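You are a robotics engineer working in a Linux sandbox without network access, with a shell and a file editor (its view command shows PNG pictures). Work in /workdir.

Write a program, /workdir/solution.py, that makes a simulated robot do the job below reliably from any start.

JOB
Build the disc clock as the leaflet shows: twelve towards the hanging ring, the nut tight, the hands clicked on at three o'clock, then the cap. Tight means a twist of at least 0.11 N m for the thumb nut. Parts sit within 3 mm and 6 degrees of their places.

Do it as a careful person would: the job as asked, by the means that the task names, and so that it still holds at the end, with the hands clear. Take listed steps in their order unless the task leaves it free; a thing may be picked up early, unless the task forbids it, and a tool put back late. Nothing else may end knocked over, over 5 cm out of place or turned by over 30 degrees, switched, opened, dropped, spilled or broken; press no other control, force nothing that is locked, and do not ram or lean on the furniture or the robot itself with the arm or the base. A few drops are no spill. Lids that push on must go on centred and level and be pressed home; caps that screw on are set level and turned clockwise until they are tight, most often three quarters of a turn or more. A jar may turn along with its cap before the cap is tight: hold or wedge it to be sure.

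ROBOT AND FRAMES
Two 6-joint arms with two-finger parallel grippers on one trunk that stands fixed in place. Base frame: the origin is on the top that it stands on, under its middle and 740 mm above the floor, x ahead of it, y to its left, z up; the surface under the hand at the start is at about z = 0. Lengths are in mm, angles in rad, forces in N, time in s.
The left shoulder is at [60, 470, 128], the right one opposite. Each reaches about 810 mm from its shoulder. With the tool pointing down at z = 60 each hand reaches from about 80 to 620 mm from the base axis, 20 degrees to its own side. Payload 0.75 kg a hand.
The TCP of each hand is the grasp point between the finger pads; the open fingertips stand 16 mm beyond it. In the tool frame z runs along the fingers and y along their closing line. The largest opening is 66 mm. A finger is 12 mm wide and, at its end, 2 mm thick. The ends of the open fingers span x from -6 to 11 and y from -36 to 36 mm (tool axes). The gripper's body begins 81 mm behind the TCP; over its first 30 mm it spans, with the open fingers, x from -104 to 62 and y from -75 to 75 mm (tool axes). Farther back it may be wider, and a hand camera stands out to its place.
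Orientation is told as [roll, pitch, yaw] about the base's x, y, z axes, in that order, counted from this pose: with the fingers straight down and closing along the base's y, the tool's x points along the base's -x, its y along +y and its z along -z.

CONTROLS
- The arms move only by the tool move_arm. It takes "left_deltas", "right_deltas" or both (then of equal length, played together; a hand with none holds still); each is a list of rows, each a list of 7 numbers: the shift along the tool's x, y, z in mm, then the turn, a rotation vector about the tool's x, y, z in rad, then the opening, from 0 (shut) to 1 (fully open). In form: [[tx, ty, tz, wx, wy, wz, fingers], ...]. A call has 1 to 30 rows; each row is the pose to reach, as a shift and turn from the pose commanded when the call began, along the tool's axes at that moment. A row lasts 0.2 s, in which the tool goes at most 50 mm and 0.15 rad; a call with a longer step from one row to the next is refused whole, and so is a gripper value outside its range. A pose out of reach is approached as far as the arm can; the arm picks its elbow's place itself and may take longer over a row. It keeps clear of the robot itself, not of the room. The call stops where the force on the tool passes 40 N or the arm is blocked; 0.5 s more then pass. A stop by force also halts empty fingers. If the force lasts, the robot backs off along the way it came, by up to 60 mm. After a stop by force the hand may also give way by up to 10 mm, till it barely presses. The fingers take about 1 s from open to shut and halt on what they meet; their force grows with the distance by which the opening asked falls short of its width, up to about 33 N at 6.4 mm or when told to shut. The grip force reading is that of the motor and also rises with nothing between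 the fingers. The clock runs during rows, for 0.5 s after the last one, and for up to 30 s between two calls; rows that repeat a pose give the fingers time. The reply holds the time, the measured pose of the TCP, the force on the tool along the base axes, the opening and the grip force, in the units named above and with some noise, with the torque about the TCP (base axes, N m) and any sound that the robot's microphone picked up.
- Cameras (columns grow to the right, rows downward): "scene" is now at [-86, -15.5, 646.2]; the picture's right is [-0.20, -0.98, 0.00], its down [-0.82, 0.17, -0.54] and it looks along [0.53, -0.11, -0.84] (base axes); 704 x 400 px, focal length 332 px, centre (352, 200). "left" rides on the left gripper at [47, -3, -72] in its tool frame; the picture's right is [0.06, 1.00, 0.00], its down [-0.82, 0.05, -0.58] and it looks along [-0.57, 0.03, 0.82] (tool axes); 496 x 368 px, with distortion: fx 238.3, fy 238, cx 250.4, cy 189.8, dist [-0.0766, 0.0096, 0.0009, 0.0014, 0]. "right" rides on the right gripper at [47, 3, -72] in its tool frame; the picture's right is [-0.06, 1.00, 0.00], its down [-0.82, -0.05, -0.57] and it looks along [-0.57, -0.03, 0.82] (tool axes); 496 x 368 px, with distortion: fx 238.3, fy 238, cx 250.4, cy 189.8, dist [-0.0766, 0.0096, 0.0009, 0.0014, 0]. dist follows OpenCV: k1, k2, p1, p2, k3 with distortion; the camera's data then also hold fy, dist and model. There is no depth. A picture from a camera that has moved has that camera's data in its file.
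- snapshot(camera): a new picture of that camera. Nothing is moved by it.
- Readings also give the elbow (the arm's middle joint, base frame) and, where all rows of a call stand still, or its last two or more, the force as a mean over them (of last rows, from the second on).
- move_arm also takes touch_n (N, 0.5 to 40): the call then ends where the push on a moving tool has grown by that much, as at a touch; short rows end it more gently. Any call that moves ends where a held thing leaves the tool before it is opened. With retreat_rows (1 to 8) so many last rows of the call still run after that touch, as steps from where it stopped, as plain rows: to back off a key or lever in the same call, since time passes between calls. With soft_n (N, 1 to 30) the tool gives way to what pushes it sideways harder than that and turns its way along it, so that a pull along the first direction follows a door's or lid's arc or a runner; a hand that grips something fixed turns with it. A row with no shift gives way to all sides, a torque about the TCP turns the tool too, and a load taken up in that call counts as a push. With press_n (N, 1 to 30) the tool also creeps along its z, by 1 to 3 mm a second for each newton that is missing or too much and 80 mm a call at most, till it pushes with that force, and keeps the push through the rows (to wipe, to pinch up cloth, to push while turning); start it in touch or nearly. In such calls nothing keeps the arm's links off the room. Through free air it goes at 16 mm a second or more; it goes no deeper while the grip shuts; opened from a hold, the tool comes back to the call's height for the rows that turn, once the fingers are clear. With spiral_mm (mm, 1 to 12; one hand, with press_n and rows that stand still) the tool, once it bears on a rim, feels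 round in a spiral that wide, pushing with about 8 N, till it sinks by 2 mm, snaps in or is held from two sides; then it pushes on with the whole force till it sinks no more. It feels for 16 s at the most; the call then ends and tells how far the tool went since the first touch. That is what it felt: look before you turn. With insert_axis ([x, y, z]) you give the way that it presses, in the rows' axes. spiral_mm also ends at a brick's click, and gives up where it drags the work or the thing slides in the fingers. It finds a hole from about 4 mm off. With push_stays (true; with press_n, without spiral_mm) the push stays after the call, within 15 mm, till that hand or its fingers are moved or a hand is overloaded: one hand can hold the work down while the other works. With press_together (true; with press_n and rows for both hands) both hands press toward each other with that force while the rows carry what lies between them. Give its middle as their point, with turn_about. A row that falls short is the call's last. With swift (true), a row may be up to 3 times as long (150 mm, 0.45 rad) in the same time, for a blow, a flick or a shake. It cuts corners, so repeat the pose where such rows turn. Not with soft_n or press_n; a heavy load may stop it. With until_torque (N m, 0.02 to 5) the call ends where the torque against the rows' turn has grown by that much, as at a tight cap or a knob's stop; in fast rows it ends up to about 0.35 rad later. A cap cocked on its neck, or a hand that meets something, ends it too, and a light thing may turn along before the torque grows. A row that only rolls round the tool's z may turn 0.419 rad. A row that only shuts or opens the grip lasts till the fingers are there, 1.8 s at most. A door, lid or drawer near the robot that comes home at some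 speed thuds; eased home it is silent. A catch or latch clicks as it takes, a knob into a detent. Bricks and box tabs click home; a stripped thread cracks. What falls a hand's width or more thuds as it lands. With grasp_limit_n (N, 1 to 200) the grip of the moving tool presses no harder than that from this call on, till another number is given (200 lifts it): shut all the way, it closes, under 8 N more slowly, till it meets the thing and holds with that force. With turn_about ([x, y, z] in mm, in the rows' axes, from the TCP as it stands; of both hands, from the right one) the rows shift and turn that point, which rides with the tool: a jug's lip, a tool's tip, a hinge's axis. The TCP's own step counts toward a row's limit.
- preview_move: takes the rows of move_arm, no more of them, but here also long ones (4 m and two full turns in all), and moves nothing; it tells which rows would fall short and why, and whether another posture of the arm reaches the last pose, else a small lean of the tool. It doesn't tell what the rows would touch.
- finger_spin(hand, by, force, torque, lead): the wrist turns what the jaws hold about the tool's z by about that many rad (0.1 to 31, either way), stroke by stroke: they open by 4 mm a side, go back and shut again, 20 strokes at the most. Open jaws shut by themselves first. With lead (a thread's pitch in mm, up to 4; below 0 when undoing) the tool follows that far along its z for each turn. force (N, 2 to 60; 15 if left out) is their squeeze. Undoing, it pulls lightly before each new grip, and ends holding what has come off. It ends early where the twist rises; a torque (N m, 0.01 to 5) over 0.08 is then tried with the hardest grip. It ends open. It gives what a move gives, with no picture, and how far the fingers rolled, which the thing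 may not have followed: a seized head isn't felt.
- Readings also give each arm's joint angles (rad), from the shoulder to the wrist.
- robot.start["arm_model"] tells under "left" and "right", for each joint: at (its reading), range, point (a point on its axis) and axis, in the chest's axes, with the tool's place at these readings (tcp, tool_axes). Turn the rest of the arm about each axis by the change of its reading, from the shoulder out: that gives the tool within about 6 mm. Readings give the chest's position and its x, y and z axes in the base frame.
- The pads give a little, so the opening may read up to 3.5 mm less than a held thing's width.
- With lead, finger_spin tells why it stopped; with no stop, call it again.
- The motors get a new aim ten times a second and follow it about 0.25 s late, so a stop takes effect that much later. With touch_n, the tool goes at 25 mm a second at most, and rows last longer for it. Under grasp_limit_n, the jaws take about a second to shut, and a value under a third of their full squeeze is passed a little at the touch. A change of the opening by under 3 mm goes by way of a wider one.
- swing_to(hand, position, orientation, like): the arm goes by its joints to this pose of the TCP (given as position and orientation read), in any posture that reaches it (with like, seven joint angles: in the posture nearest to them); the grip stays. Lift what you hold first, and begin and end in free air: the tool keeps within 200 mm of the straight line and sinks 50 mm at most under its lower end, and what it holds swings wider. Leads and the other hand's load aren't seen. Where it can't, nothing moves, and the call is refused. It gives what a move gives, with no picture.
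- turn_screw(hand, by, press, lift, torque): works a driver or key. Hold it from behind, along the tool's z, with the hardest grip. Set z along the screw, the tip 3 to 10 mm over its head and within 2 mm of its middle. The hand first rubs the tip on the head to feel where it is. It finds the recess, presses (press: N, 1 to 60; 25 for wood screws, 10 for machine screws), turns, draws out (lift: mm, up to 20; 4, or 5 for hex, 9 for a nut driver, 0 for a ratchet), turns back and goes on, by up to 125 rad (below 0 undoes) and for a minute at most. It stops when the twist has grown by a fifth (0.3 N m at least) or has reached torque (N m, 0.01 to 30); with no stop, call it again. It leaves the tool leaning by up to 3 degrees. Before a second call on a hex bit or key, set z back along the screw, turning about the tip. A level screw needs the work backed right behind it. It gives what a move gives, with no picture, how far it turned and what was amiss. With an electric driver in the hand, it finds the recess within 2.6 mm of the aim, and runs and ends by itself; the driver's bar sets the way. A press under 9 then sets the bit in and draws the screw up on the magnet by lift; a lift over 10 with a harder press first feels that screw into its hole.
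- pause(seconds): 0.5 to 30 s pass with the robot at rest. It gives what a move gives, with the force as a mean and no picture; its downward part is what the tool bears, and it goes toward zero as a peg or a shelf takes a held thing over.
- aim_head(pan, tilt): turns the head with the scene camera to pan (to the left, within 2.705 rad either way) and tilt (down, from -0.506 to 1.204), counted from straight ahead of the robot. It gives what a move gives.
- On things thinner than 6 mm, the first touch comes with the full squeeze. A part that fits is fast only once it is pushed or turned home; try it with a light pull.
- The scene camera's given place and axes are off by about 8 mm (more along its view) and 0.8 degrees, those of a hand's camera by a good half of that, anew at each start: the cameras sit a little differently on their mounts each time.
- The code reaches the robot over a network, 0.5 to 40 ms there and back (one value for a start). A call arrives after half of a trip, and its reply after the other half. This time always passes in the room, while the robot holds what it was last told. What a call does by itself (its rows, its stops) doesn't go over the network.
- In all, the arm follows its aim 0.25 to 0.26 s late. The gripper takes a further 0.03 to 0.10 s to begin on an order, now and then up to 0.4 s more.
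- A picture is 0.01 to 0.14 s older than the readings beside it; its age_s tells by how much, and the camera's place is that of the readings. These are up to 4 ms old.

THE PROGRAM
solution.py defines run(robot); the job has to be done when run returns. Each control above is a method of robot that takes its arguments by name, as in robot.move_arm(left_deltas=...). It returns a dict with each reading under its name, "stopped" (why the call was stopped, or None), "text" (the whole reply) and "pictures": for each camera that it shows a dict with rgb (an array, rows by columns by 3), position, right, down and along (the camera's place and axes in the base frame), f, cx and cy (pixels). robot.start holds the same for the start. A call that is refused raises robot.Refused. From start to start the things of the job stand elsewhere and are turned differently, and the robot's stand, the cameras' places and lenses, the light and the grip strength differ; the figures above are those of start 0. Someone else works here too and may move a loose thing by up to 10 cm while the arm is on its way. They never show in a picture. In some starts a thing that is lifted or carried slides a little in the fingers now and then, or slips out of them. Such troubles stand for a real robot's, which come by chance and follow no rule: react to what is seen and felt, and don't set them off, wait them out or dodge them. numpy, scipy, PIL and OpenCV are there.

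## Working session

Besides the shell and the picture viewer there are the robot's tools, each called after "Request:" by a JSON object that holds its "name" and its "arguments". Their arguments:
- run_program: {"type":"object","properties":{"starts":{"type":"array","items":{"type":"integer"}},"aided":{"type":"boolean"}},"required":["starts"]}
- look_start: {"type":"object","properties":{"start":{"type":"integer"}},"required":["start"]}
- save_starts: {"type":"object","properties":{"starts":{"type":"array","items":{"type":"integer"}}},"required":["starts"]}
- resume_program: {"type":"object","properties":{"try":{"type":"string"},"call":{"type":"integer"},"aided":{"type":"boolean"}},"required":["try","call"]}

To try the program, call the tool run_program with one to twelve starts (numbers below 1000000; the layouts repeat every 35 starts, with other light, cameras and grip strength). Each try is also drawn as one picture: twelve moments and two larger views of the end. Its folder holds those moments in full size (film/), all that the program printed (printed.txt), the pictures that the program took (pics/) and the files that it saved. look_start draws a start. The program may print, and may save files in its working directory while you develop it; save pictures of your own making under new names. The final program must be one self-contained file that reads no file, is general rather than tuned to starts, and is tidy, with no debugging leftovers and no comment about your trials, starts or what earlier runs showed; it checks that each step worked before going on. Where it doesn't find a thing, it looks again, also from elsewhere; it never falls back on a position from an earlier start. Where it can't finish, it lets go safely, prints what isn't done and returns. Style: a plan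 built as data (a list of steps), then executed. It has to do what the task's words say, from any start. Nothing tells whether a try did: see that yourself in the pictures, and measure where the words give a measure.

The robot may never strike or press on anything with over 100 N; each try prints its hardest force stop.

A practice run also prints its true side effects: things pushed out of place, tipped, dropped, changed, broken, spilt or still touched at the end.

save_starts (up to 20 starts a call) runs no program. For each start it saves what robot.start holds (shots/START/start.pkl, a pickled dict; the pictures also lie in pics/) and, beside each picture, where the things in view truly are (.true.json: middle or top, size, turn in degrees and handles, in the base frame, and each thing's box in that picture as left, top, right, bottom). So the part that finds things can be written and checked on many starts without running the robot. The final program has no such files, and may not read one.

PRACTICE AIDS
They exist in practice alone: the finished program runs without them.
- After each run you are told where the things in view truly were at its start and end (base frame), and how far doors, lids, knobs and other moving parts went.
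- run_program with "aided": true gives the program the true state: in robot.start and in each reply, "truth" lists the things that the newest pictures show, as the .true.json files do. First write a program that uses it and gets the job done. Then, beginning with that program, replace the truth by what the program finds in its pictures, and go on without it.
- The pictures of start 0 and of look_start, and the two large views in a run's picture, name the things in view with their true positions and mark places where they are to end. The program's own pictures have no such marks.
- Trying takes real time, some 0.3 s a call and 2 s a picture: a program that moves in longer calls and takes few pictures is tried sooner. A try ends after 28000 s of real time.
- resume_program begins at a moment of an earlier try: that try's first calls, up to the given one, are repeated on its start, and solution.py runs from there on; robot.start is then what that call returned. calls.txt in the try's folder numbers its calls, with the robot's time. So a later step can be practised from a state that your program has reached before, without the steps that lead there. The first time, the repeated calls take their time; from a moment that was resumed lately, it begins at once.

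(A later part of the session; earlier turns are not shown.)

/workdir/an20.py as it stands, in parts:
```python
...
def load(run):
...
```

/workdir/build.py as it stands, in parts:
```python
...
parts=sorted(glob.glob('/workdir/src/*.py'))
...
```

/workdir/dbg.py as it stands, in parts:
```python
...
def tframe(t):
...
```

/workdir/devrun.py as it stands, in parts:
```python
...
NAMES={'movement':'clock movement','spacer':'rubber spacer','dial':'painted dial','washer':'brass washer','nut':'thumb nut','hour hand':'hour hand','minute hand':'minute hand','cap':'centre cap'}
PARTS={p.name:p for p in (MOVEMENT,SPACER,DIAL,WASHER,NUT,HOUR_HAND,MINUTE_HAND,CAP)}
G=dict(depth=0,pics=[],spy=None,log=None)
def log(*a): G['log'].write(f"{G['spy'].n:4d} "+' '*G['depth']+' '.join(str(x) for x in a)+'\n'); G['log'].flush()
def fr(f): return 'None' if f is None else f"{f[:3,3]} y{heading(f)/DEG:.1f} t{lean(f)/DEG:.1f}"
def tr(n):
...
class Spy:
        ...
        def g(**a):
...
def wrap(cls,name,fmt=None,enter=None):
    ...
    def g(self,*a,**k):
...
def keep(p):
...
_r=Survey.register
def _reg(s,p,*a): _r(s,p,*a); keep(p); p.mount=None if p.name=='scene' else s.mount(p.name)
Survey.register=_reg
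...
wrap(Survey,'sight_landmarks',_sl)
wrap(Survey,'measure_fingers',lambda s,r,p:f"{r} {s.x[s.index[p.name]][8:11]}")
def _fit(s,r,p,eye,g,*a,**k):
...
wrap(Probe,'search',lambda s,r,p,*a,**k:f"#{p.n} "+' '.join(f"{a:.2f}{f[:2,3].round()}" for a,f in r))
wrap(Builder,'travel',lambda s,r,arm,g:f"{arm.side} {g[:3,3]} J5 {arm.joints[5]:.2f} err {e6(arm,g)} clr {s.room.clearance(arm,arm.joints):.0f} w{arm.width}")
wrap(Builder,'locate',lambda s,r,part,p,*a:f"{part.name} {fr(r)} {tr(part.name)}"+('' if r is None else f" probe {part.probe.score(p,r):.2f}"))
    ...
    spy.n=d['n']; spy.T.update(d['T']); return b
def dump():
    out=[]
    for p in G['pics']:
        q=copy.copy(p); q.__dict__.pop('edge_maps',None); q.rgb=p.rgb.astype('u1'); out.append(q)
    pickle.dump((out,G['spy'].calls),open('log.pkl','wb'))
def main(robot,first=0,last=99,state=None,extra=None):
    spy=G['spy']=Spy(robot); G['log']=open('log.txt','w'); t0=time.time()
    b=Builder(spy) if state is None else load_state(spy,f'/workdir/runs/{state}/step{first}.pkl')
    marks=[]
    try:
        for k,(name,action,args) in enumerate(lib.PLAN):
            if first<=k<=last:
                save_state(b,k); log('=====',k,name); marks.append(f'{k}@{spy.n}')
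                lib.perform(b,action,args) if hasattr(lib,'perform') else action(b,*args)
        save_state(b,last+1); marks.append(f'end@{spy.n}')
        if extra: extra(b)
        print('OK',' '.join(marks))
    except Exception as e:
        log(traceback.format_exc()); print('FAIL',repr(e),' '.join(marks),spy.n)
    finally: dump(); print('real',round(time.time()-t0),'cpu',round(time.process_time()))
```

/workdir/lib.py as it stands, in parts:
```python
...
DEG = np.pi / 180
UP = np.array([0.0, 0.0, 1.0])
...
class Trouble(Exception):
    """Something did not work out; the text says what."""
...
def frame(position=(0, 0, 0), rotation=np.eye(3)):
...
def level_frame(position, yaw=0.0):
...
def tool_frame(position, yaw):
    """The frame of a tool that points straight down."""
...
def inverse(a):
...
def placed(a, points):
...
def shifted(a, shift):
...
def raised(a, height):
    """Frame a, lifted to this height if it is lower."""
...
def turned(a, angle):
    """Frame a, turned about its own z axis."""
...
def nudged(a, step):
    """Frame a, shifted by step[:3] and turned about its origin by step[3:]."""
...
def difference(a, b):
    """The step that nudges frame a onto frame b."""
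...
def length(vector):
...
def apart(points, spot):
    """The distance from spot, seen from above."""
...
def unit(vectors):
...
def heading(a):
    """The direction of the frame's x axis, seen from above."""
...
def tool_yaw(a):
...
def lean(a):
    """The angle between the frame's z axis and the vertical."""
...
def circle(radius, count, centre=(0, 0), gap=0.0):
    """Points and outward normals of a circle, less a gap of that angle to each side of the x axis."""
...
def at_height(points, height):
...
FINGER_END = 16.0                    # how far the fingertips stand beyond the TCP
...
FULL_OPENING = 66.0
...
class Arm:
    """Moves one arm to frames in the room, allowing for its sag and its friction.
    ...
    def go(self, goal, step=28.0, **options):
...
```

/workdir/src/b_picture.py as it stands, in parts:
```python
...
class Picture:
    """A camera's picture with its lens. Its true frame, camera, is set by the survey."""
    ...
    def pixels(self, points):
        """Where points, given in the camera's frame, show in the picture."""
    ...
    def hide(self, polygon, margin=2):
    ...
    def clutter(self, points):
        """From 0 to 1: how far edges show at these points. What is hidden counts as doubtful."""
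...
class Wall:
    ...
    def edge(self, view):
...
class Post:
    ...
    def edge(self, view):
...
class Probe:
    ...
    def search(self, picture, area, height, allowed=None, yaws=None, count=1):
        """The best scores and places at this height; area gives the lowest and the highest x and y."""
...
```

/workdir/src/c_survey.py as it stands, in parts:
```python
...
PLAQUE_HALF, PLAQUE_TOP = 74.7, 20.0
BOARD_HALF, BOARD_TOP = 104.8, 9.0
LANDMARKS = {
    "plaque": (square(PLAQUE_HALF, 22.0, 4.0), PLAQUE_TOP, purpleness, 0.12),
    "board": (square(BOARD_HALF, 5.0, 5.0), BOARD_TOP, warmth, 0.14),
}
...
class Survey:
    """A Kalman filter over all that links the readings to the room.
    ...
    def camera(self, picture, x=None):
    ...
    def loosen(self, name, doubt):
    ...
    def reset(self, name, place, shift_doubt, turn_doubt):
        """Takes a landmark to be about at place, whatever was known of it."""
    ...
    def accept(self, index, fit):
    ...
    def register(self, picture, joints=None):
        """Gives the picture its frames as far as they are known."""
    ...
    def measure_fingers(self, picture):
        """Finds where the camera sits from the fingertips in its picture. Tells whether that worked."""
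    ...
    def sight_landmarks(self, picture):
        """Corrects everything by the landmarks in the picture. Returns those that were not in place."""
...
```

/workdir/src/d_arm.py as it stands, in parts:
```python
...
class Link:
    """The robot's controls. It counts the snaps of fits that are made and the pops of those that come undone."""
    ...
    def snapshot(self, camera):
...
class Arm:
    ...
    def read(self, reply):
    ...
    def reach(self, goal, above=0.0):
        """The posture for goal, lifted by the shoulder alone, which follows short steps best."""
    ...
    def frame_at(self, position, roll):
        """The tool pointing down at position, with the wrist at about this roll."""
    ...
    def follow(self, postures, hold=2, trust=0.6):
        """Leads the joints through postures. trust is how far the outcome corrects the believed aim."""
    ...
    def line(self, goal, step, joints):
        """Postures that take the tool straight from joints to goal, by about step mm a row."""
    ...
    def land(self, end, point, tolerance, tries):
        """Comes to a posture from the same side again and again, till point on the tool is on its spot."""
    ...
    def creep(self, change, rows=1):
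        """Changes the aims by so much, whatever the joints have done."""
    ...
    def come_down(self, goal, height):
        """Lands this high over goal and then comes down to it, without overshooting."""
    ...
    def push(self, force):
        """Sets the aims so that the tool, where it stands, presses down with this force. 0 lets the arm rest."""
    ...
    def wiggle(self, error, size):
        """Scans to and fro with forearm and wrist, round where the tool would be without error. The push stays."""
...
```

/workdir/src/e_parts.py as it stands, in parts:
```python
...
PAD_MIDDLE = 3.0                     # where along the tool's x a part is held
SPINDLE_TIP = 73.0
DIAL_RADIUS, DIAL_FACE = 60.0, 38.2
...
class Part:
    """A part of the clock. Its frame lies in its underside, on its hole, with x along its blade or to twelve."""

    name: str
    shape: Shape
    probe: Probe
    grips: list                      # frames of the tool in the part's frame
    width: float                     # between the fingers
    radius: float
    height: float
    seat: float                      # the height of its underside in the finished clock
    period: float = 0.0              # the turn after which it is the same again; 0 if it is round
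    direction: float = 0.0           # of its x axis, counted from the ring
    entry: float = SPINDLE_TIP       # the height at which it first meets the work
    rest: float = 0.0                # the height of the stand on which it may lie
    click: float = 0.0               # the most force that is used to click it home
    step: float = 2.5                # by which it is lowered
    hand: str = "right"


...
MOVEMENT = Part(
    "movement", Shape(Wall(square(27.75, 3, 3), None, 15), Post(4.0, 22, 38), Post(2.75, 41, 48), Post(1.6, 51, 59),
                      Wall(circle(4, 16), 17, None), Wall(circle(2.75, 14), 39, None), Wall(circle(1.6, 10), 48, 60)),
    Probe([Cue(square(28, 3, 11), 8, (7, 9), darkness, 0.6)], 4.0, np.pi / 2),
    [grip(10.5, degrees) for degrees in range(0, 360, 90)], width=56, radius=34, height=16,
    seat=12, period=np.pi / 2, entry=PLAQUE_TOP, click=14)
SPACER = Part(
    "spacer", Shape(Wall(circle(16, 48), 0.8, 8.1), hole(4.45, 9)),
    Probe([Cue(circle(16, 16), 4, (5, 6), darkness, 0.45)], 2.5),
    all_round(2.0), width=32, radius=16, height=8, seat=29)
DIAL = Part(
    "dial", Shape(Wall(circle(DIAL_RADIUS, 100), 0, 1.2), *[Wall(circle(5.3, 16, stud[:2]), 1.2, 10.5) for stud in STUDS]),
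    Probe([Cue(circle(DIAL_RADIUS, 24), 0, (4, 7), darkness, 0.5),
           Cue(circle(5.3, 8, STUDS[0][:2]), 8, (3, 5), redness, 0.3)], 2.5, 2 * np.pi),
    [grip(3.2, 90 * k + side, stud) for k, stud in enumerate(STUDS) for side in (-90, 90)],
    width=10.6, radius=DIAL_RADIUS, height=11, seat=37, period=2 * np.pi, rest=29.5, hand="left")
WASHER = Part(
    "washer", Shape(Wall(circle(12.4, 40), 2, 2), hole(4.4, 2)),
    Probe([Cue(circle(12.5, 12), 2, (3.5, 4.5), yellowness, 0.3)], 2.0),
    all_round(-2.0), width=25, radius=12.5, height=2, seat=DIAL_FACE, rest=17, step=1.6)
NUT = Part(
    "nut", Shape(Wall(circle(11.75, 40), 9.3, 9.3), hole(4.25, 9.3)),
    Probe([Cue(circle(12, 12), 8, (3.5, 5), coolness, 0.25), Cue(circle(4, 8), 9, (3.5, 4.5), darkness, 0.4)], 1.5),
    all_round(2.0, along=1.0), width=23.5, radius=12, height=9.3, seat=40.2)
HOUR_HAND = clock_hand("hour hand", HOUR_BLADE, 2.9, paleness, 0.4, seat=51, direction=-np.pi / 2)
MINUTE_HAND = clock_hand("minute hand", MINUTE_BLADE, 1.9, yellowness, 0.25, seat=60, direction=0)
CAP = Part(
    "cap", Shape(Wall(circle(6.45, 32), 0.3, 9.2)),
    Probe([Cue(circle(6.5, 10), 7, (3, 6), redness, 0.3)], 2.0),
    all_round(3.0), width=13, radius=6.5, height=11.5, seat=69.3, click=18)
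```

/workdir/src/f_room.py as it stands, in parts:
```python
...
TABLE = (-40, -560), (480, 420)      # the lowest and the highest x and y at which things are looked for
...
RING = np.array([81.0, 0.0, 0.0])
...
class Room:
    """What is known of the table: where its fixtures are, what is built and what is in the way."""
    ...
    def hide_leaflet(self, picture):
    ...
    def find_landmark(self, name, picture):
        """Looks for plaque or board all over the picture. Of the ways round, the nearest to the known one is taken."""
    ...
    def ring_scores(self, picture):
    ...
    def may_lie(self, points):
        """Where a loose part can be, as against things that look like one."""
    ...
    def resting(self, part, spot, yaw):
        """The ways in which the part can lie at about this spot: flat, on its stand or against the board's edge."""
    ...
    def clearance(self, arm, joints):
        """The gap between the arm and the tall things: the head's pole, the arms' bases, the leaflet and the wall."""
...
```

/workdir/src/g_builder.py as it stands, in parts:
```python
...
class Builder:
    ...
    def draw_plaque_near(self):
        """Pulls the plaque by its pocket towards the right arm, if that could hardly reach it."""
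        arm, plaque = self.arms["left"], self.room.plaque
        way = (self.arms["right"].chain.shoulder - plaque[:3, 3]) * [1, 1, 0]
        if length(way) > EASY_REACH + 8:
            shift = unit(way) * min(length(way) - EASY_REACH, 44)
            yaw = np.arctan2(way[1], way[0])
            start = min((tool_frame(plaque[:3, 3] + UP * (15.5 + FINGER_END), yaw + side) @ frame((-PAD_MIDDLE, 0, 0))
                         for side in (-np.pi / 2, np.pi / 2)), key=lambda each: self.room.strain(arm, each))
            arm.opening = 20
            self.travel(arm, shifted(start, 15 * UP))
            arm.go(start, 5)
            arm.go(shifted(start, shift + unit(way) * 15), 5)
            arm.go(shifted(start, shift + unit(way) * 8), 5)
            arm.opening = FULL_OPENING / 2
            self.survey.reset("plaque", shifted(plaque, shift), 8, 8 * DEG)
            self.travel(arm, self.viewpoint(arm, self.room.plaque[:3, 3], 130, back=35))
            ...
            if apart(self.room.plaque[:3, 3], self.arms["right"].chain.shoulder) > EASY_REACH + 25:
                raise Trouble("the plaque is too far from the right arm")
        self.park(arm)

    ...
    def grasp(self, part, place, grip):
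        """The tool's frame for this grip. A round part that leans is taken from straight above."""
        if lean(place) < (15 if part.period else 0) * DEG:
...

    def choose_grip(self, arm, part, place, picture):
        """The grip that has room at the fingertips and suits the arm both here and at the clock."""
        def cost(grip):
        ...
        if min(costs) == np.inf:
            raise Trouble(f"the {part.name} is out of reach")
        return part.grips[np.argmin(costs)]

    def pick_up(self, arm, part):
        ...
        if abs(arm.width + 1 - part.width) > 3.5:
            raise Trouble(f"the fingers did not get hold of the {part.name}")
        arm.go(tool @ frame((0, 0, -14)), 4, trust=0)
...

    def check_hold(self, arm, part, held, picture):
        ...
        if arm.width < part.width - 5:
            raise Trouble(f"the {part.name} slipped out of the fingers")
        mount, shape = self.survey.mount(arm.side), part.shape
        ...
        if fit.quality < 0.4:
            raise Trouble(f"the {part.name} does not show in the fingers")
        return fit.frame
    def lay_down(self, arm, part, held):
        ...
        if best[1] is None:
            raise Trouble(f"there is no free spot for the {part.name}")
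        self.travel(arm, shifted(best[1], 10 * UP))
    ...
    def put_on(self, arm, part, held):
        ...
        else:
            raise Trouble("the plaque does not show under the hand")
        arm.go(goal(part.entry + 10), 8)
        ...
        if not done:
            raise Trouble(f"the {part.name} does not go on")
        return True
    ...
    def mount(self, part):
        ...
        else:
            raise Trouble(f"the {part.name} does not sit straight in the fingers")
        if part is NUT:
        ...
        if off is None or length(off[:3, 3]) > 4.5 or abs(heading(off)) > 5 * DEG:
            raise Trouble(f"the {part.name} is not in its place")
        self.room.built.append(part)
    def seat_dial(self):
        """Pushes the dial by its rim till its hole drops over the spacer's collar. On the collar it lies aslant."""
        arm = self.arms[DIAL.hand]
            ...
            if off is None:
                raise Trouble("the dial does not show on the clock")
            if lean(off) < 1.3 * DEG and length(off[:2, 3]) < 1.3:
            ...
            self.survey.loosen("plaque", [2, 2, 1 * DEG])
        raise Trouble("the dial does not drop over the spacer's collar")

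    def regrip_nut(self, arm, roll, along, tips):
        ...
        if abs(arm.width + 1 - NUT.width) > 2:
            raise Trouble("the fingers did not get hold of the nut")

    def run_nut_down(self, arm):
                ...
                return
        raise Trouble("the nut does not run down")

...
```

```bash
cd /workdir; cat > src/g_scout.py <<'E'


# ---------------------------------------------------------------- looking about

CARRY = 114.0                        # the height of the TCP at which hand and load pass over everything
PARK = {"left": tool_frame((280, 380, 220), 0), "right": tool_frame((280, -330, 220), 0)}
OPEN_SPACE = {"left": (230, 230, CARRY), "right": (230, -210, CARRY)}
HEAD_POSES = [(0.0, 1.12), (-0.45, 1.0), (0.45, 1.0), (0.0, 0.85)]


class Scout:
    """Takes the hands about the table and finds things on it."""

    def __init__(self, robot):
        link = self.link = Link(robot)
        self.survey = Survey(robot.start)
        self.room = Room(link, self.survey)
        self.arms = {side: Arm(link, self.survey, side) for side in PARK}
        self.ring_votes = np.zeros(4)
        self.first_glance, self.sought = None, set()

    def travel(self, arm, goal):
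        """Up, across and down to goal, by the first way that has room enough."""
        start, end, room = arm.tool, arm.reach(goal), self.room
        towards = unit((goal - start)[:3, 3] * [1, 1, 0])
        detour = [arm.frame_at(OPEN_SPACE[arm.side], joints[5]) for joints in (arm.joints, end)]
        wanted = min(15, room.clearance(arm, arm.joints) - 2, room.clearance(arm, end) - 2)
        best = -np.inf, None
        for slant, between in ((0, []), (0, detour), (60, []), (60, detour)):
            rise = [raised(start, min(CARRY, start[2, 3] + 16)), raised(shifted(start, slant * towards), CARRY)]
            postures = [arm.joints]
            try:
                for corner in rise * int(start[2, 3] < CARRY - 4) + between + [raised(goal, CARRY), goal]:
                    step = difference(self.survey.tool(arm.side, postures[-1]), corner)
                    if length(step[:3]) + 50 * length(step[3:]) > 1:
                        postures += arm.line(corner, 16.0 if corner is goal else 26.0, postures[-1])
                        postures.append(postures[-1])
            except Trouble:
                continue
            gap = min(room.clearance(arm, joints) for joints in postures)
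            if gap > best[0]:
                best = gap, postures
            if gap >= wanted:
                break
        if best[1] is None:
            raise Trouble(f"there is no way for the {arm.side} hand to {goal[:3, 3].round()}")
        arm.follow(best[1], hold=3)

    def park(self, arm):
        if apart(arm.tool[:3, 3], PARK[arm.side][:3, 3]) > 20 or arm.tool[2, 3] < 180:
            self.travel(arm, PARK[arm.side])

    def use(self, side):
        """The arm of this side, with the other one out of its way."""
        self.park(self.arms["left" if side == "right" else "right"])
        return self.arms[side]

    def view(self, arm, spot, height, roll=0.0, back=0.0):
        """Goes to a comfortable place from which the hand's camera sees spot, and looks."""
        def cost(tool):
            return self.room.strain(arm, tool, roll) + abs(apart(tool[:3, 3], spot) - back) / 12

        self.travel(arm, min((arm.frame_at(spot * [1, 1, 0] + height * UP, each) @ frame((back + more, 0, 0))
                              for each in np.arange(-2.5, 2.6, 0.25) for more in (0, 25, -25, -50)), key=cost))
        return self.look(arm)

    def look(self, arm):
        """A picture of the hand's camera, placed by the landmarks."""
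        picture = arm.look()
        clear = picture.clear.copy()
        if arm.load:
            outline = placed(arm.held, at_height(circle(arm.load.radius + 2, 24)[0], 0))
            picture.hide(picture.pixels(placed(inverse(self.survey.mount(arm.side)), outline)))
        if self.survey.sight_landmarks(picture):
            self.glance()
            self.survey.sight_landmarks(picture)
        picture.clear = clear
        return picture

    def glance(self, pose=HEAD_POSES[0]):
        """A picture of the head camera. Plaque and board are found anew if they are not where they were."""
        picture = self.room.glance(*pose)
        lost = (set(LANDMARKS) - self.survey.known).union(self.survey.sight_landmarks(picture))
        if [name for name in sorted(lost) if self.room.find_landmark(name, picture)]:
            self.survey.sight_landmarks(picture)
        return picture

    def take_bearings(self):
        for arm in self.arms.values():
            arm.opening = FULL_OPENING
            self.travel(arm, PARK[arm.side])
        for pose in HEAD_POSES:
            self.first_glance = self.glance(pose)
            if self.survey.known == set(LANDMARKS) and self.room.leaflet is not None:
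                break
        if self.survey.known != set(LANDMARKS):
            raise Trouble("the plaque or the parts board is not to be seen")

    def calibrate(self, side, views):
        """Shows the landmarks to a hand's camera. Each view names one, a height and a roll of the wrist."""
        arm, sightings = self.use(side), 0
        arm.opening = FULL_OPENING
        for number, (name, height, roll) in enumerate(views):
            if side not in self.survey.mounted:
                self.survey.measure_fingers(Picture(side, self.link.snapshot(side), arm.width))
            picture = self.view(arm, self.survey.place(name)[:3, 3], height, roll, back=35)
            sightings += name in picture.landmarks
            if "plaque" in picture.landmarks:
                self.ring_votes = np.maximum(self.ring_votes, self.room.ring_scores(picture))
        if side not in self.survey.mounted or sightings < len(views) - 1:
            raise Trouble(f"the {side} hand's camera could not be matched with the table")

    def find_ring(self):
        """Turns the plaque's frame so that its x axis points to the hanging ring."""
        arm = self.use("right")
        for k in range(5):
            second, first = np.sort(self.ring_votes)[-2:]
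            if first > max(0.5, second + 0.25):
                self.survey.x[self.survey.index["plaque"][2]] += self.ring_votes.argmax() * np.pi / 2
                return
            if k < 4:
                picture = self.view(arm, placed(turned(self.room.plaque, k * np.pi / 2), RING), CARRY, back=20)
                self.ring_votes[k] = self.room.ring_scores(picture)[k]
        raise Trouble("the hanging ring is not to be seen")

    def overviews(self, arm, part):
        """Pictures of the table, from more and more places, each with the number of spots worth a closer look."""
        if part.name not in self.sought:
            self.sought.add(part.name)
            self.survey.register(self.first_glance)
            yield self.first_glance, 1
        self.park(arm)
        yield self.glance(), 2
        board, plaque = self.survey.place("board")[:3, 3], self.room.plaque[:3, 3]
        spots = {"right": [board, plaque, board + [0, -130, 0], board + [-120, 0, 0], board + [130, -80, 0]],
                 "left": [plaque + [0, 150, 0], plaque]}[arm.side]
        for spot in spots:
            picture = self.view(arm, spot, 150, back=20)
            self.room.hide_leaflet(picture)
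            yield picture, 3
        self.park(arm)
        yield from ((self.glance(pose), 3) for pose in HEAD_POSES[1:])

    def find(self, arm, part):
        """Returns the part's frame and the close picture that shows it."""
        def allowed(points):
            return (self.room.may_lie(points) | (part is DIAL)) & (apart(points, arm.chain.shoulder) < 590)

        arm.opening, refuted = FULL_OPENING, []
        for overview, count in self.overviews(arm, part):
            for score, rough in part.probe.search(overview, TABLE, part.rest or BOARD_TOP / 2, allowed, count=count):
                spot = rough[:3, 3]
                if score > 0.5 and sum(apart(each, spot) < 12 for each in refuted) < 2:
                    picture = self.view(arm, spot, max(100, self.room.ground(spot) + 90) + 15 * (part.radius > 30))
                    (score, near), = part.probe.search(picture, (spot[:2] - 30, spot[:2] + 30), spot[2], allowed)
                    place = self.locate(part, picture, self.room.resting(part, near if score > 0.4 else rough), 12)
                    if place is not None:
                        return place, picture
                    refuted.append(spot)
        raise Trouble(f"the {part.name} is not to be found")

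    def locate(self, part, picture, guesses, spread):
        """The part's frame in a close picture, if it lies about as in a guess, turned by up to spread degrees."""
        turns = np.arange(-spread, spread + 1, 3) * DEG if part.period else [0]
        fit = part.shape.fit(picture, picture.camera, [turned(guess, angle) for guess in guesses for angle in turns],
                             (14, 14), [2, 2, 1.2, 0.04, 0.04, 0.05], tries=3)
        return fit.frame if fit.quality > 0.55 and part.probe.score(picture, fit.frame) > 0.3 else None

    def inspect(self, arm, part):
        """Looks at the clock from above. Returns the part's frame if it shows there, and the picture."""
        arm.opening = FULL_OPENING
        picture = self.view(arm, self.room.plaque[:3, 3], CARRY, roll=arm.joints[5], back=15)
        if "plaque" not in picture.landmarks:
            raise Trouble("the plaque does not show under the hand")
        seat = self.room.seat(part)
        guesses = [turned(seat, angle * DEG) for angle in (range(-18, 19, 3) if part.period else [0])]
        if part.radius > 30:
            fit = part.shape.fit(picture, picture.camera, guesses, (7, 7), [2, 2, 1, 0.05, 0.05, 0.05])
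        else:
            guesses = [shifted(guess, lift * UP) for guess in guesses
                       for lift in np.arange(0, SPINDLE_TIP + 1 - part.seat, 1.5)]
            fit = part.shape.fit(picture, picture.camera, guesses, (2, 2), [0.7, 0.7, 1.5, 0.03, 0.03, 0.05], tries=3)
        return (fit.frame if fit.quality > 0.45 else None), picture
E
rm src/g_builder.py; mv src/h_plan.py src/i_plan.py; cat > src/h_builder.py <<'E'


# ---------------------------------------------------------------- the work

EASY_REACH = 548.0                   # from the right shoulder to the plaque's middle
HELD_UP = 3.0                        # the force reading above which a part that is lowered has met something
NUT_STROKE = 2.35                    # the wrist rolls from minus this to plus this


class Builder(Scout):
    """Fetches and mounts the parts."""

    def __init__(self, robot):
        super().__init__(robot)
        self.offered, self.clicked = [], []     # the parts that were brought to the clock, and heard to click home
        self.origin = None                      # where the part in hand was taken

    def draw_plaque_near(self):
        """Pulls the plaque by its pocket towards the right arm, if that could hardly reach it."""
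        plaque, shoulder = self.room.plaque, self.arms["right"].chain.shoulder
        way = (shoulder - plaque[:3, 3]) * [1, 1, 0]
        if length(way) < EASY_REACH + 8:
            return
        arm, shift = self.use("left"), unit(way) * min(length(way) - EASY_REACH, 44)
        start = min((level_frame(plaque[:3, 3], np.arctan2(way[1], way[0])) @ grip(15.5, side) for side in (-90, 90)),
                    key=lambda tool: self.room.strain(arm, tool))
        arm.opening = 20
        self.travel(arm, shifted(start, 15 * UP))
        for stretch in (0, length(shift) + 15, length(shift) + 8):
            arm.go(shifted(start, unit(way) * stretch), 5)
        self.survey.reset("plaque", shifted(plaque, shift), 8, 8 * DEG)
        self.let_go(arm)
        arm.opening = FULL_OPENING
        self.view(arm, self.room.plaque[:3, 3], 130, back=35)
        if apart(self.room.plaque[:3, 3], shoulder) > EASY_REACH + 25:
            raise Trouble("the plaque is too far from the right arm")

    # ------------------------------------------------------------ taking parts

    def grasp(self, part, place, grip):
        """The tool's frame for this grip. A round part that leans is taken from straight above."""
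        if part.period and 3.5 * DEG < lean(place) < 15 * DEG:
            return place @ grip
        tool = level_frame(placed(place, UP * part.height / 2) - UP * part.height / 2, heading(place)) @ grip
        if part.period or place[2, 3] > self.room.ground(place[:3, 3]) + 4:
            return tool
        tips = placed(tool, [[x, y * part.width / 2, FINGER_END] for x in (-3, 10) for y in (-1.4, -1, 1, 1.4)])
        return shifted(tool, UP * max(0, (self.room.ground(tips) + 0.3 - tips[:, 2]).max()))

    def choose_grip(self, arm, part, place, picture):
        """The grip that has room at the fingertips and suits the arm both here and at the clock."""
        room = self.room
        beside = [[x, side * (part.width / 2 + y), FINGER_END - 2]
                  for x in range(-5, 13, 2) for y in range(4, 15, 2) for side in (-1, 1)]

        def cost(grip):
            tool, end = self.grasp(part, place, grip), room.seat(part) @ grip
            total = room.strain(arm, tool) + room.strain(arm, shifted(tool, 25 * UP))
            if part.period > np.pi:
                total += room.strain(arm, end) + room.strain(arm, raised(end, CARRY))
                total += 8 * abs(np.sin(tool_yaw(grip))) * (part is not DIAL)
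            if not part.period:
                total += 150 * picture.clutter(placed(tool, beside))
                if lean(place) > 10 * DEG:
                    total += 300 * (place[:3, 2] @ tool[:3, 1] / np.sin(lean(place))) ** 2
            return total

        best = min(part.grips, key=cost)
        if cost(best) == np.inf:
            raise Trouble(f"the {part.name} is out of reach")
        return best

    def pick_up(self, arm, part, rough, picture):
        """Takes the part that the picture shows at rough, and lifts it a little."""
        grip = self.choose_grip(arm, part, rough, picture)
        arm.opening = min(part.width + 15, FULL_OPENING)
        self.travel(arm, self.grasp(part, rough, grip) @ frame((0, 0, -part.height - 12)))
        place = self.locate(part, self.look(arm), [rough] + self.room.resting(part, rough), 3)
        if place is None:
            raise Trouble(f"the {part.name} is no longer where it was seen")
        if not part.period:
            place = turned(place, heading(rough) - heading(place))
        tool = self.grasp(part, place, grip)
        arm.come_down(tool, part.height + 4)
        held = inverse(arm.tool) @ place
        held[1, 3] = (inverse(tool) @ place)[1, 3]
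        arm.grip(0)
        self.survey.loosen("board", [1, 1, 0.5 * DEG])
        if abs(arm.width + 1 - part.width) > 3.5:
            raise Trouble(f"the fingers did not get hold of the {part.name}")
        arm.load, arm.held, self.origin = part, held, place
        arm.go(tool @ frame((0, 0, -14)), 4)
        self.check_hold(arm, arm.look())

    def check_hold(self, arm, picture):
        """Finds in the picture where the load sits in the fingers now."""
        part, mount = arm.load, self.survey.mount(arm.side)
        self.check_width(arm)
        turns = np.arange(-9, 10, 3) * DEG if part.period > np.pi else [0]
        fit = part.shape.fit(picture, mount, [turned(arm.held, angle) for angle in turns], (3, 8),
                             [2, 0.8, 0.8, 0.015, 0.03, 0.05])
        if fit.quality < 0.85:
            guesses = [nudged(fit.frame, np.array([0, 0, sunk, 0, pitch * DEG, 0]))
                       for sunk in (-2, 1, 4, 7) for pitch in range(-30, 31, 6)]
            slid = part.shape.fit(picture, mount, guesses, (3, 22), [2, 0.8, 3, 0.015, 0.1, 0.05], tries=3)
            fit = slid if slid.quality > fit.quality + 0.12 else fit
        if fit.quality < 0.4:
            raise Trouble(f"the {part.name} does not show in the fingers")
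        arm.held = fit.frame
        if lean(arm.held) > (12 if part.period else 7) * DEG:
            raise Trouble(f"the {part.name} does not sit straight in the fingers")

    def check_width(self, arm):
        part = arm.load
        if arm.width < part.width - 5:
            arm.load = None
            raise Trouble(f"the {part.name} slipped out of the fingers")

    def lay_down(self, arm):
        """Puts the load on a free, flat spot near where it was taken."""
        part, room, home = arm.load, self.room, self.origin[:3, 3]
        if apart(home, room.plaque[:3, 3]) < PLAQUE_HALF:
            home = np.array(OPEN_SPACE[arm.side])
        picture = self.view(arm, home, CARRY, roll=arm.joints[5])
        self.check_width(arm)
        here, best = arm.tool, (np.inf, None)
        middle = placed(here @ arm.held, UP * part.height / 2)
        above = max(here[2, 3] - middle[2] + part.height / 2, FINGER_END) + 0.5
        disc = at_height(np.vstack([circle(radius, 16)[0] for radius in np.linspace(3, part.extent + 12, 6)]), 0)
        for shift in np.vstack([at_height(circle(distance, 12)[0], 0) for distance in (10, 35, 60, 85, 120)]):
            area = middle * [1, 1, 0] + shift + disc
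            ground = room.ground(area)
            if np.ptp(ground) == 0 and ground[0] <= BOARD_TOP and room.may_lie(area).all():
                tool = shifted(here, shift + UP * (ground[0] + above - here[2, 3]))
                cost = 200 * picture.clutter(area + ground[0] * UP) + room.strain(arm, tool) + length(shift) / 20
                best = min(best, (cost, tool), key=lambda each: each[0])
        if best[1] is None:
            raise Trouble(f"there is no free spot for the {part.name}")
        hover = part.extent * np.sin(lean(arm.held)) + 8
        self.travel(arm, shifted(best[1], (hover + 8) * UP))
        arm.come_down(best[1], hover)
        self.let_go(arm)

    def let_go(self, arm):
        """Stops pressing, opens the fingers a little and lifts them."""
        arm.load = None
        if abs(arm.push_back) > HELD_UP:
            arm.push(0)
        if arm.opening == 0:
            arm.grip(arm.width + 11)
        arm.go(shifted(arm.tool, 18 * UP), 5)

    def recover(self):
        """After trouble: lays down what is carried and lifts the hands."""
        for arm in self.arms.values():
            if arm.load:
                self.lay_down(arm)
            elif arm.tool[2, 3] < CARRY - 20:
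                self.let_go(arm)

    def clear_hands(self):
        for arm in self.arms.values():
            self.park(arm)

    # ------------------------------------------------------------ mounting parts

    def mount(self, part, finish=None):
        """Fetches the part, puts it on the clock and checks that it is there. finish is done before letting go."""
        arm = self.use(part.hand)
        place, picture = self.inspect(arm, part) if part in self.offered else (None, None)
        if not self.is_placed(part, place):
            self.pick_up(arm, part, *((place, picture) if place is not None else self.find(arm, part)))
            self.put_on(arm, part)
            if finish:
                finish(self, arm)
            self.let_go(arm)
            place, _ = self.inspect(arm, part)
        if not self.is_placed(part, place):
            raise Trouble(f"the {part.name} is not in its place")
        if part.click and part not in self.clicked:
            self.press_on_top(arm, part, place)
        self.room.built.append(part)

    def is_placed(self, part, place):
        if place is None:
            return False
        off = inverse(self.room.seat(part)) @ place
        return (length(off[:2, 3]) < 5 and off[2, 3] < part.slack and lean(off) < 6 * DEG
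                and abs(heading(off)) < 4.5 * DEG)

    def put_on(self, arm, part):
        """Carries the load to the clock and lowers it into its place."""
        def goal(height, spin):
            return shifted(turned(self.room.seat(part), spin), UP * (height - part.seat)) @ inverse(arm.held)

        def strain(spin):
            return sum(self.room.strain(arm, raised(goal(part.seat, spin), height), -NUT_STROKE * (part is NUT))
                       for height in (0, CARRY))

        spin = min(np.arange(0, 2 * np.pi - 0.01, part.period or 15 * DEG), key=strain)
        for _ in range(3):
            self.travel(arm, raised(goal(part.entry + 12, spin), CARRY - 14))
            self.offered.append(part)
            picture = self.look(arm)
            self.check_hold(arm, picture)
            if "plaque" in picture.landmarks and apart(arm.tool[:3, 3], goal(0, spin)[:3, 3]) < 9:
                break
        else:
            raise Trouble("the plaque does not show under the hand")

        def posture(height):
            return arm.reach(goal(min(height, part.entry - 1), spin), above=max(height - part.entry + 1, 0))

        arm.follow(arm.line(goal(part.entry + 12, spin), 8, arm.joints), trust=0)
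        arm.land(posture(part.entry + 4), arm.held[:3, 3], 0.6, 6)
        self.survey.loosen("plaque", [2, 2, 2 * DEG])
        self.lower(arm, part, posture)
        arm.load = None

    def lower(self, arm, part, posture):
        """Goes down step by step through the postures, and wiggles where the load is held up."""
        level, snaps, wiggles = part.entry + 4, self.link.snaps, [1.5, 2.2, 3.0, 3.0]
        floor = part.seat + max(0, FINGER_END - arm.held[2, 3]) + 7 * (part is NUT)
        while level > floor - 14:
            self.check_width(arm)
            spot = placed(arm.tool, arm.held[:3, 3])
            if spot[2] < floor + 1.2 or spot[2] < floor + 3.5 and arm.push_back > HELD_UP or self.link.snaps > snaps:
                if not part.click or self.click_home(arm, part, snaps) or spot[2] < floor + 1.5:
                    return
            if arm.push_back < HELD_UP:
                arm.creep(posture(level - part.step) - posture(level))
                level -= part.step
            elif wiggles:
                arm.wiggle(spot - self.room.plaque[:3, 3], wiggles.pop(0))
            else:
                break
        raise Trouble(f"the {part.name} does not go on")

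    def click_home(self, arm, part, snaps):
        """Presses, and tells whether a snap was heard since there were so many."""
        for share in (0.7, 1.0):
            arm.push(share * part.click)
            if self.link.snaps > snaps:
                self.clicked.append(part)
                return True
        return False

    def press_on_top(self, arm, part, place):
        """Clicks a part home that lies in its place already."""
        arm.opening, snaps = 0.6 * part.width, self.link.snaps
        tool = min((place @ grip for grip in part.grips), key=lambda each: self.room.strain(arm, each))
        tool[2, 3] = part.seat + part.height + FINGER_END
        self.travel(arm, shifted(tool, 20 * UP))
        arm.come_down(tool, 12)
        clicked = self.click_home(arm, part, snaps)
        self.let_go(arm)
        if not clicked:
            raise Trouble(f"the {part.name} does not click home")

    def seat_dial(self):
        """Pushes the dial by its rim till its hole drops over the spacer's collar. On the collar it lies aslant."""
        arm = self.use(DIAL.hand)
        for _ in range(5):
            dial, _ = self.inspect(arm, DIAL)
            if dial is None:
                raise Trouble("the dial does not show on the clock")
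            off = (self.room.plaque - dial)[:3, 3] * [1, 1, 0]
            if lean(dial) < 1.3 * DEG and length(off) < 1.3:
                return
            way = unit(off - 40 * dial[:3, 2] * [1, 1, 0])
            rim = level_frame((dial[:3, 3] - DIAL_RADIUS * way) * [1, 1, 0], np.arctan2(way[1], way[0]))
            faces = [(rim @ grip(31, degrees, np.array([-depth, 0, 0]), along), penalty) for degrees, along, depth, penalty
                     in ((180, 0, 9.2, 0), (0, 0, 2.8, 2), (90, 3.5, 4, 4), (-90, 3.5, 4, 4))]
            touch = min(faces, key=lambda face: self.room.strain(arm, face[0]) + face[1])[0]
            arm.opening = 0
            self.travel(arm, shifted(touch, -7 * way))
            arm.go(shifted(touch, (length(off) + 1.2) * way), 1.5)
            arm.go(shifted(touch, -7 * way), 4)
            self.survey.loosen("plaque", [2, 2, 1 * DEG])
        raise Trouble("the dial does not drop over the spacer's collar")

    # ------------------------------------------------------------ the nut

    def take_nut(self, arm, roll, along, tips):
        """Grips the nut on its thread, with the wrist at this roll and the fingertips at this height."""
        def goal():
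            return arm.frame_at(self.room.plaque[:3, 3] + UP * (tips + FINGER_END), roll) @ frame((-along, 0, 0))

        self.survey.loosen("plaque", [1.5, 1.5, 2 * DEG])
        if arm.opening == 0 and along < PAD_MIDDLE:
            arm.push(0)
            arm.grip(NUT.width + 11)
            arm.roll(roll - arm.joints[5])
            self.look(arm)
            arm.go(goal(), 2)
        else:
            if arm.opening == 0:
                self.let_go(arm)
            arm.opening = NUT.width + 15
            self.travel(arm, shifted(goal(), 22 * UP))
            self.look(arm)
            arm.come_down(goal(), 14)
        arm.grip(0)
        if abs(arm.width + 1 - NUT.width) > 2:
            raise Trouble("the fingers did not get hold of the nut")

    def turn_nut(self, arm):
        """One stroke, pressing so that the plaque stays put. Tells whether the nut resisted."""
        arm.push(4.5)
        return bool(arm.roll(NUT_STROKE - arm.joints[5], 0.25, until_torque=0.1))

    def run_nut_down(self):
        arm = self.use(NUT.hand)
        for stroke in range(14):
            self.take_nut(arm, -NUT_STROKE, 1.5, 44.0)
            if self.turn_nut(arm):
                return
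        raise Trouble("the nut does not run down")

    def tighten_nut(self):
        arm = self.use(NUT.hand)
        self.take_nut(arm, -0.5, 3.5, 42.5)
        arm.push(5)
        for _ in range(14):
            arm.roll(0.04)
        arm.roll(-0.02)
        self.let_go(arm)
        self.inspect(arm, DIAL)
E
cat > src/i_plan.py <<'E'


# ---------------------------------------------------------------- the plan

ATTEMPTS = 6
LEFT_VIEWS = [("plaque", 170, 0), ("plaque", 120, 1.5), ("plaque", 120, -1.5)]
RIGHT_VIEWS = [("board", 190, 0), ("board", 130, 1.5), ("plaque", 120, 1.2), ("plaque", 120, -1.2)]
PLAN = [
    ("find the plaque and the parts board", Builder.take_bearings, ()),
    ("calibrate the left arm", Builder.calibrate, ("left", LEFT_VIEWS)),
    ("bring the plaque within reach", Builder.draw_plaque_near, ()),
    ("calibrate the right arm", Builder.calibrate, ("right", RIGHT_VIEWS)),
    ("find the hanging ring", Builder.find_ring, ()),
    ("press the movement into the plaque", Builder.mount, (MOVEMENT,)),
    ("put the spacer on", Builder.mount, (SPACER,)),
    ("lay the dial on, twelve towards the ring", Builder.mount, (DIAL,)),
    ("centre the dial on the spacer", Builder.seat_dial, ()),
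    ("put the washer on", Builder.mount, (WASHER,)),
    ("start the nut on its thread", Builder.mount, (NUT, Builder.turn_nut)),
    ("screw the nut down", Builder.run_nut_down, ()),
    ("tighten the nut", Builder.tighten_nut, ()),
    ("click the hour hand on at three", Builder.mount, (HOUR_HAND,)),
    ("click the minute hand on at twelve", Builder.mount, (MINUTE_HAND,)),
    ("press the cap on", Builder.mount, (CAP,)),
    ("take the hands clear", Builder.clear_hands, ()),
]


def perform(builder, action, arguments):
    """Does a step, and begins it anew after trouble. Returns the last trouble if it does not work out."""
    trouble = None
    for _ in range(ATTEMPTS):
        try:
            if trouble:
                builder.recover()
            action(builder, *arguments)
            return None
        except Trouble as error:
            trouble = error
    return trouble


def run(robot):
    builder = Builder(robot)
    for number, (_, action, arguments) in enumerate(PLAN):
        trouble = perform(builder, action, arguments)
        if trouble:
            perform(builder, Builder.recover, ())
            perform(builder, Builder.clear_hands, ())
            print(f"Gave up: {trouble}.")
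            print("Not done: " + "; ".join(name for name, *_ in PLAN[number:-1]) + ".")
            return
    print("The clock is built.")
E
python3 - <<'E'
s=open('src/e_parts.py').read()
s=s.replace("""    step: float = 2.5                # by which it is lowered
    hand: str = "right\"""","""    step: float = 2.5                # by which it is lowered
    slack: float = 4.0               # how far above its seat it may seem to be once it is put on
    hand: str = "right"

    @property
    def extent(self):
        return self.probe.extent - 5""")
s=s.replace("width=23.5, radius=12, height=9.3, seat=40.2)","width=23.5, radius=12, height=9.3, seat=40.2, slack=13)")
s=s.replace("entry=PLAQUE_TOP, click=14)","entry=PLAQUE_TOP, click=14, slack=5)")
open('src/e_parts.py','w').write(s)
s=open('src/f_room.py').read()
s=s.replace('''    def resting(self, part, spot, yaw):
        """The ways in which the part can lie at about this spot: flat, on its stand or against the board's edge."""
        spot = spot * [1, 1, 0]''','''    def resting(self, part, place):
        """The ways in which the part can lie at about this place: flat, on its stand or against the board's edge."""
        spot, yaw = place[:3, 3] * [1, 1, 0], heading(place)''')
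open('src/f_room.py','w').write(s)
s=open('src/c_survey.py').read()
s=s.replace("        self.known = set()\n","        self.known, self.mounted = set(), set()     # the landmarks that are found, the cameras that are measured\n")
s=s.replace('''"""Finds where the camera sits from the fingertips in its picture. Tells whether that worked."""''','''"""Finds where the camera sits from the fingertips in its picture."""''')
s=s.replace('''            self.accept(index, fit)
        return fit.share("fingers") > 0.75
''','''            self.accept(index, fit)
            self.mounted.add(side)
''')
open('src/c_survey.py','w').write(s)
s=open('src/g_scout.py').read()
s=s.replace("""        for number, (name, height, roll) in enumerate(views):
            if side not in self.survey.mounted:
                self.survey.measure_fingers(Picture(side, self.link.snapshot(side), arm.width))
            picture = self.view(arm, self.survey.place(name)[:3, 3], height, roll, back=35)
""","""        for name, height, roll in views:
            self.approach(arm, self.survey.place(name)[:3, 3], height, roll, back=35)
            if side not in self.survey.mounted:
                self.survey.measure_fingers(Picture(side, self.link.snapshot(side), arm.width))
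            picture = self.look(arm)
""")
s=s.replace('''    def view(self, arm, spot, height, roll=0.0, back=0.0):
        """Goes to a comfortable place from which the hand's camera sees spot, and looks."""''','''    def approach(self, arm, spot, height, roll=0.0, back=0.0):
        """Goes to a comfortable place from which the hand's camera sees spot."""''')
s=s.replace('''key=cost))
        return self.look(arm)
''','''key=cost))

    def view(self, arm, spot, height, roll=0.0, back=0.0):
        self.approach(arm, spot, height, roll, back)
        return self.look(arm)
''')
open('src/g_scout.py','w').write(s)
s=open('devrun.py').read()
a=s.index("wrap(Builder,'travel'"); b=s.index("def dump()")
s=s[:a]+'''wrap(Scout,'travel',lambda s,r,arm,g:f"{arm.side} {g[:3,3]} J5 {arm.joints[5]:.2f} err {difference(g,arm.tool)[:3]} clr {s.room.clearance(arm,arm.joints):.0f} w{arm.width}")
wrap(Scout,'locate',lambda s,r,part,p,*a:f"{part.name} {fr(r)} {tr(part.name)}"+('' if r is None else f" probe {part.probe.score(p,r):.2f}"))
wrap(Builder,'check_hold',lambda s,r,arm,p:f"{fr(arm.held)} w{arm.width}",lambda s,arm,p:f"was {fr(arm.held)} truth-in-tool {placed(inverse(arm.tool),tframe(G['spy'].T[NAMES[arm.load.name]])[:3,3]) if NAMES[arm.load.name] in G['spy'].T else ''} {tr(arm.load.name)}")
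wrap(Scout,'inspect',lambda s,r,arm,part:f"{part.name} {fr(None if r[0] is None else inverse(s.room.seat(part))@r[0])} {tr(part.name)} {tr('clock plaque')}")
for n in ('pick_up','put_on','lower','press_on_top'): wrap(Builder,n,None,lambda s,arm,part,*a:part.name)
wrap(Builder,'lay_down',None,lambda s,arm:arm.load.name)
_ti=Trouble.__init__
def _tinit(s,*a):
    _ti(s,*a); import sys
    if sys._getframe(1).f_code.co_name!='reach' or sys._getframe(3).f_code.co_name!='travel': log('TROUBLE',*a); G['troubles'].append(f"{G['spy'].n}:{a[0]}")
Trouble.__init__=_tinit
def st(arm):
    t=arm.tool; pl=arm.survey.place('plaque')[:3,3]
    if arm.load: where=f"part {placed(t,arm.held[:3,3])-pl}"
    else: p=placed(t,[0,0,16]); where=f"tip {p-pl if apart(p,pl)<30 else p}"
    return f"{where} F{arm.push_back:.1f} T{arm.twist:.2f} w{arm.width}"
wrap(Arm,'land',lambda s,r,end,pt,*a:f"{placed(s.tool,pt)-placed(s.survey.tool(s.side,end),pt)} {st(s)}")
wrap(Arm,'go',lambda s,r,g,*a,**k:f"err {difference(g,s.tool)[:3]} {st(s)}")
wrap(Arm,'come_down',lambda s,r,g,*a,**k:f"err {difference(g,s.tool)[:3]} {st(s)}")
for n in ('push','wiggle','grip'): wrap(Arm,n,lambda s,r,a,*b,**k:f"{np.round(a,1)} {b if b else ''} {st(s)}")
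wrap(Arm,'roll',lambda s,r,a,*b,**k:f"{a:.2f} {st(s)} J5 {s.joints[5]:.3f} lag {(s.aim[5]-s.joints[5])/DEG:.2f}")
_c=Arm.creep
def _creep(s,*a,**k):
    r=_c(s,*a,**k)
    import sys
    if sys._getframe(1).f_code.co_name=='lower': log('step',st(s))
    return r
Arm.creep=_creep
def save_state(b,k):
    P=lambda v:[p.name for p in v]
    arms={s:{q:(v.name if q=='load' and v else v) for q,v in a.__dict__.items() if q not in('link','survey','chain')} for s,a in b.arms.items()}
    room={q:v for q,v in b.room.__dict__.items() if q not in('link','survey','built')}
    rest={q:v for q,v in b.__dict__.items() if q not in('survey','room','arms','link','offered','clicked')}
    pickle.dump(dict(S=b.survey,arms=arms,room=room,built=P(b.room.built),offered=P(b.offered),clicked=P(b.clicked),rest=rest,n=G['spy'].n,T=G['spy'].T),open(f'step{k}.pkl','wb'))
def load_state(spy,path):
    d=pickle.load(open(path,'rb')); b=Builder.__new__(Builder); b.survey=d['S']; b.__dict__.update(d['rest']); b.link=Link(spy)
    P=lambda k:[PARTS[n] for n in d.get(k,[])]
    b.room=Room(b.link,b.survey); b.room.__dict__.update(d['room']); b.room.built=P('built'); b.offered=P('offered'); b.clicked=P('clicked'); b.arms={}
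    for s,v in d['arms'].items():
        a=Arm.__new__(Arm); a.load=a.held=None; a.push_back=0; a.__dict__.update(v); a.load=PARTS.get(a.load); a.link,a.survey,a.chain=b.link,b.survey,b.survey.chains[s]; b.arms[s]=a
    if 'sought' not in b.__dict__: b.sought=set(PARTS); b.origin=None; b.survey.mounted={'left','right'}
    spy.n=d['n']; spy.T.update(d['T']); return b
'''+s[b:]
s=s.replace("G=dict(depth=0,","G=dict(troubles=[],depth=0,")
s=s.replace("""                lib.perform(b,action,args) if hasattr(lib,'perform') else action(b,*args)
""","""                t=lib.perform(b,action,args)
                if t: raise t
""")
s=s.replace("finally: dump(); print(","finally: dump(); print(G['troubles'][:12],")
s=s.replace("""f"{r} {s.x[s.index[p.name]][8:11]}")""","""f"{s.mounted} {s.x[s.index[p.name]][8:11]}")""")
s=s.replace("def _reg(s,p,*a): _r(s,p,*a); keep(p);","def _reg(s,p,*a): _r(s,p,*a); (keep(p) if not hasattr(p,'n') else 0);")
open('devrun.py','w').write(s)
E
python3 build.py; python3 -c "import devrun"; echo "import sys; sys.path.insert(0,'/workdir')
import devrun,lib
lib.ATTEMPTS=3
def run(robot): devrun.main(robot,last=12)" > solution.py
```

```text
(no output)
```

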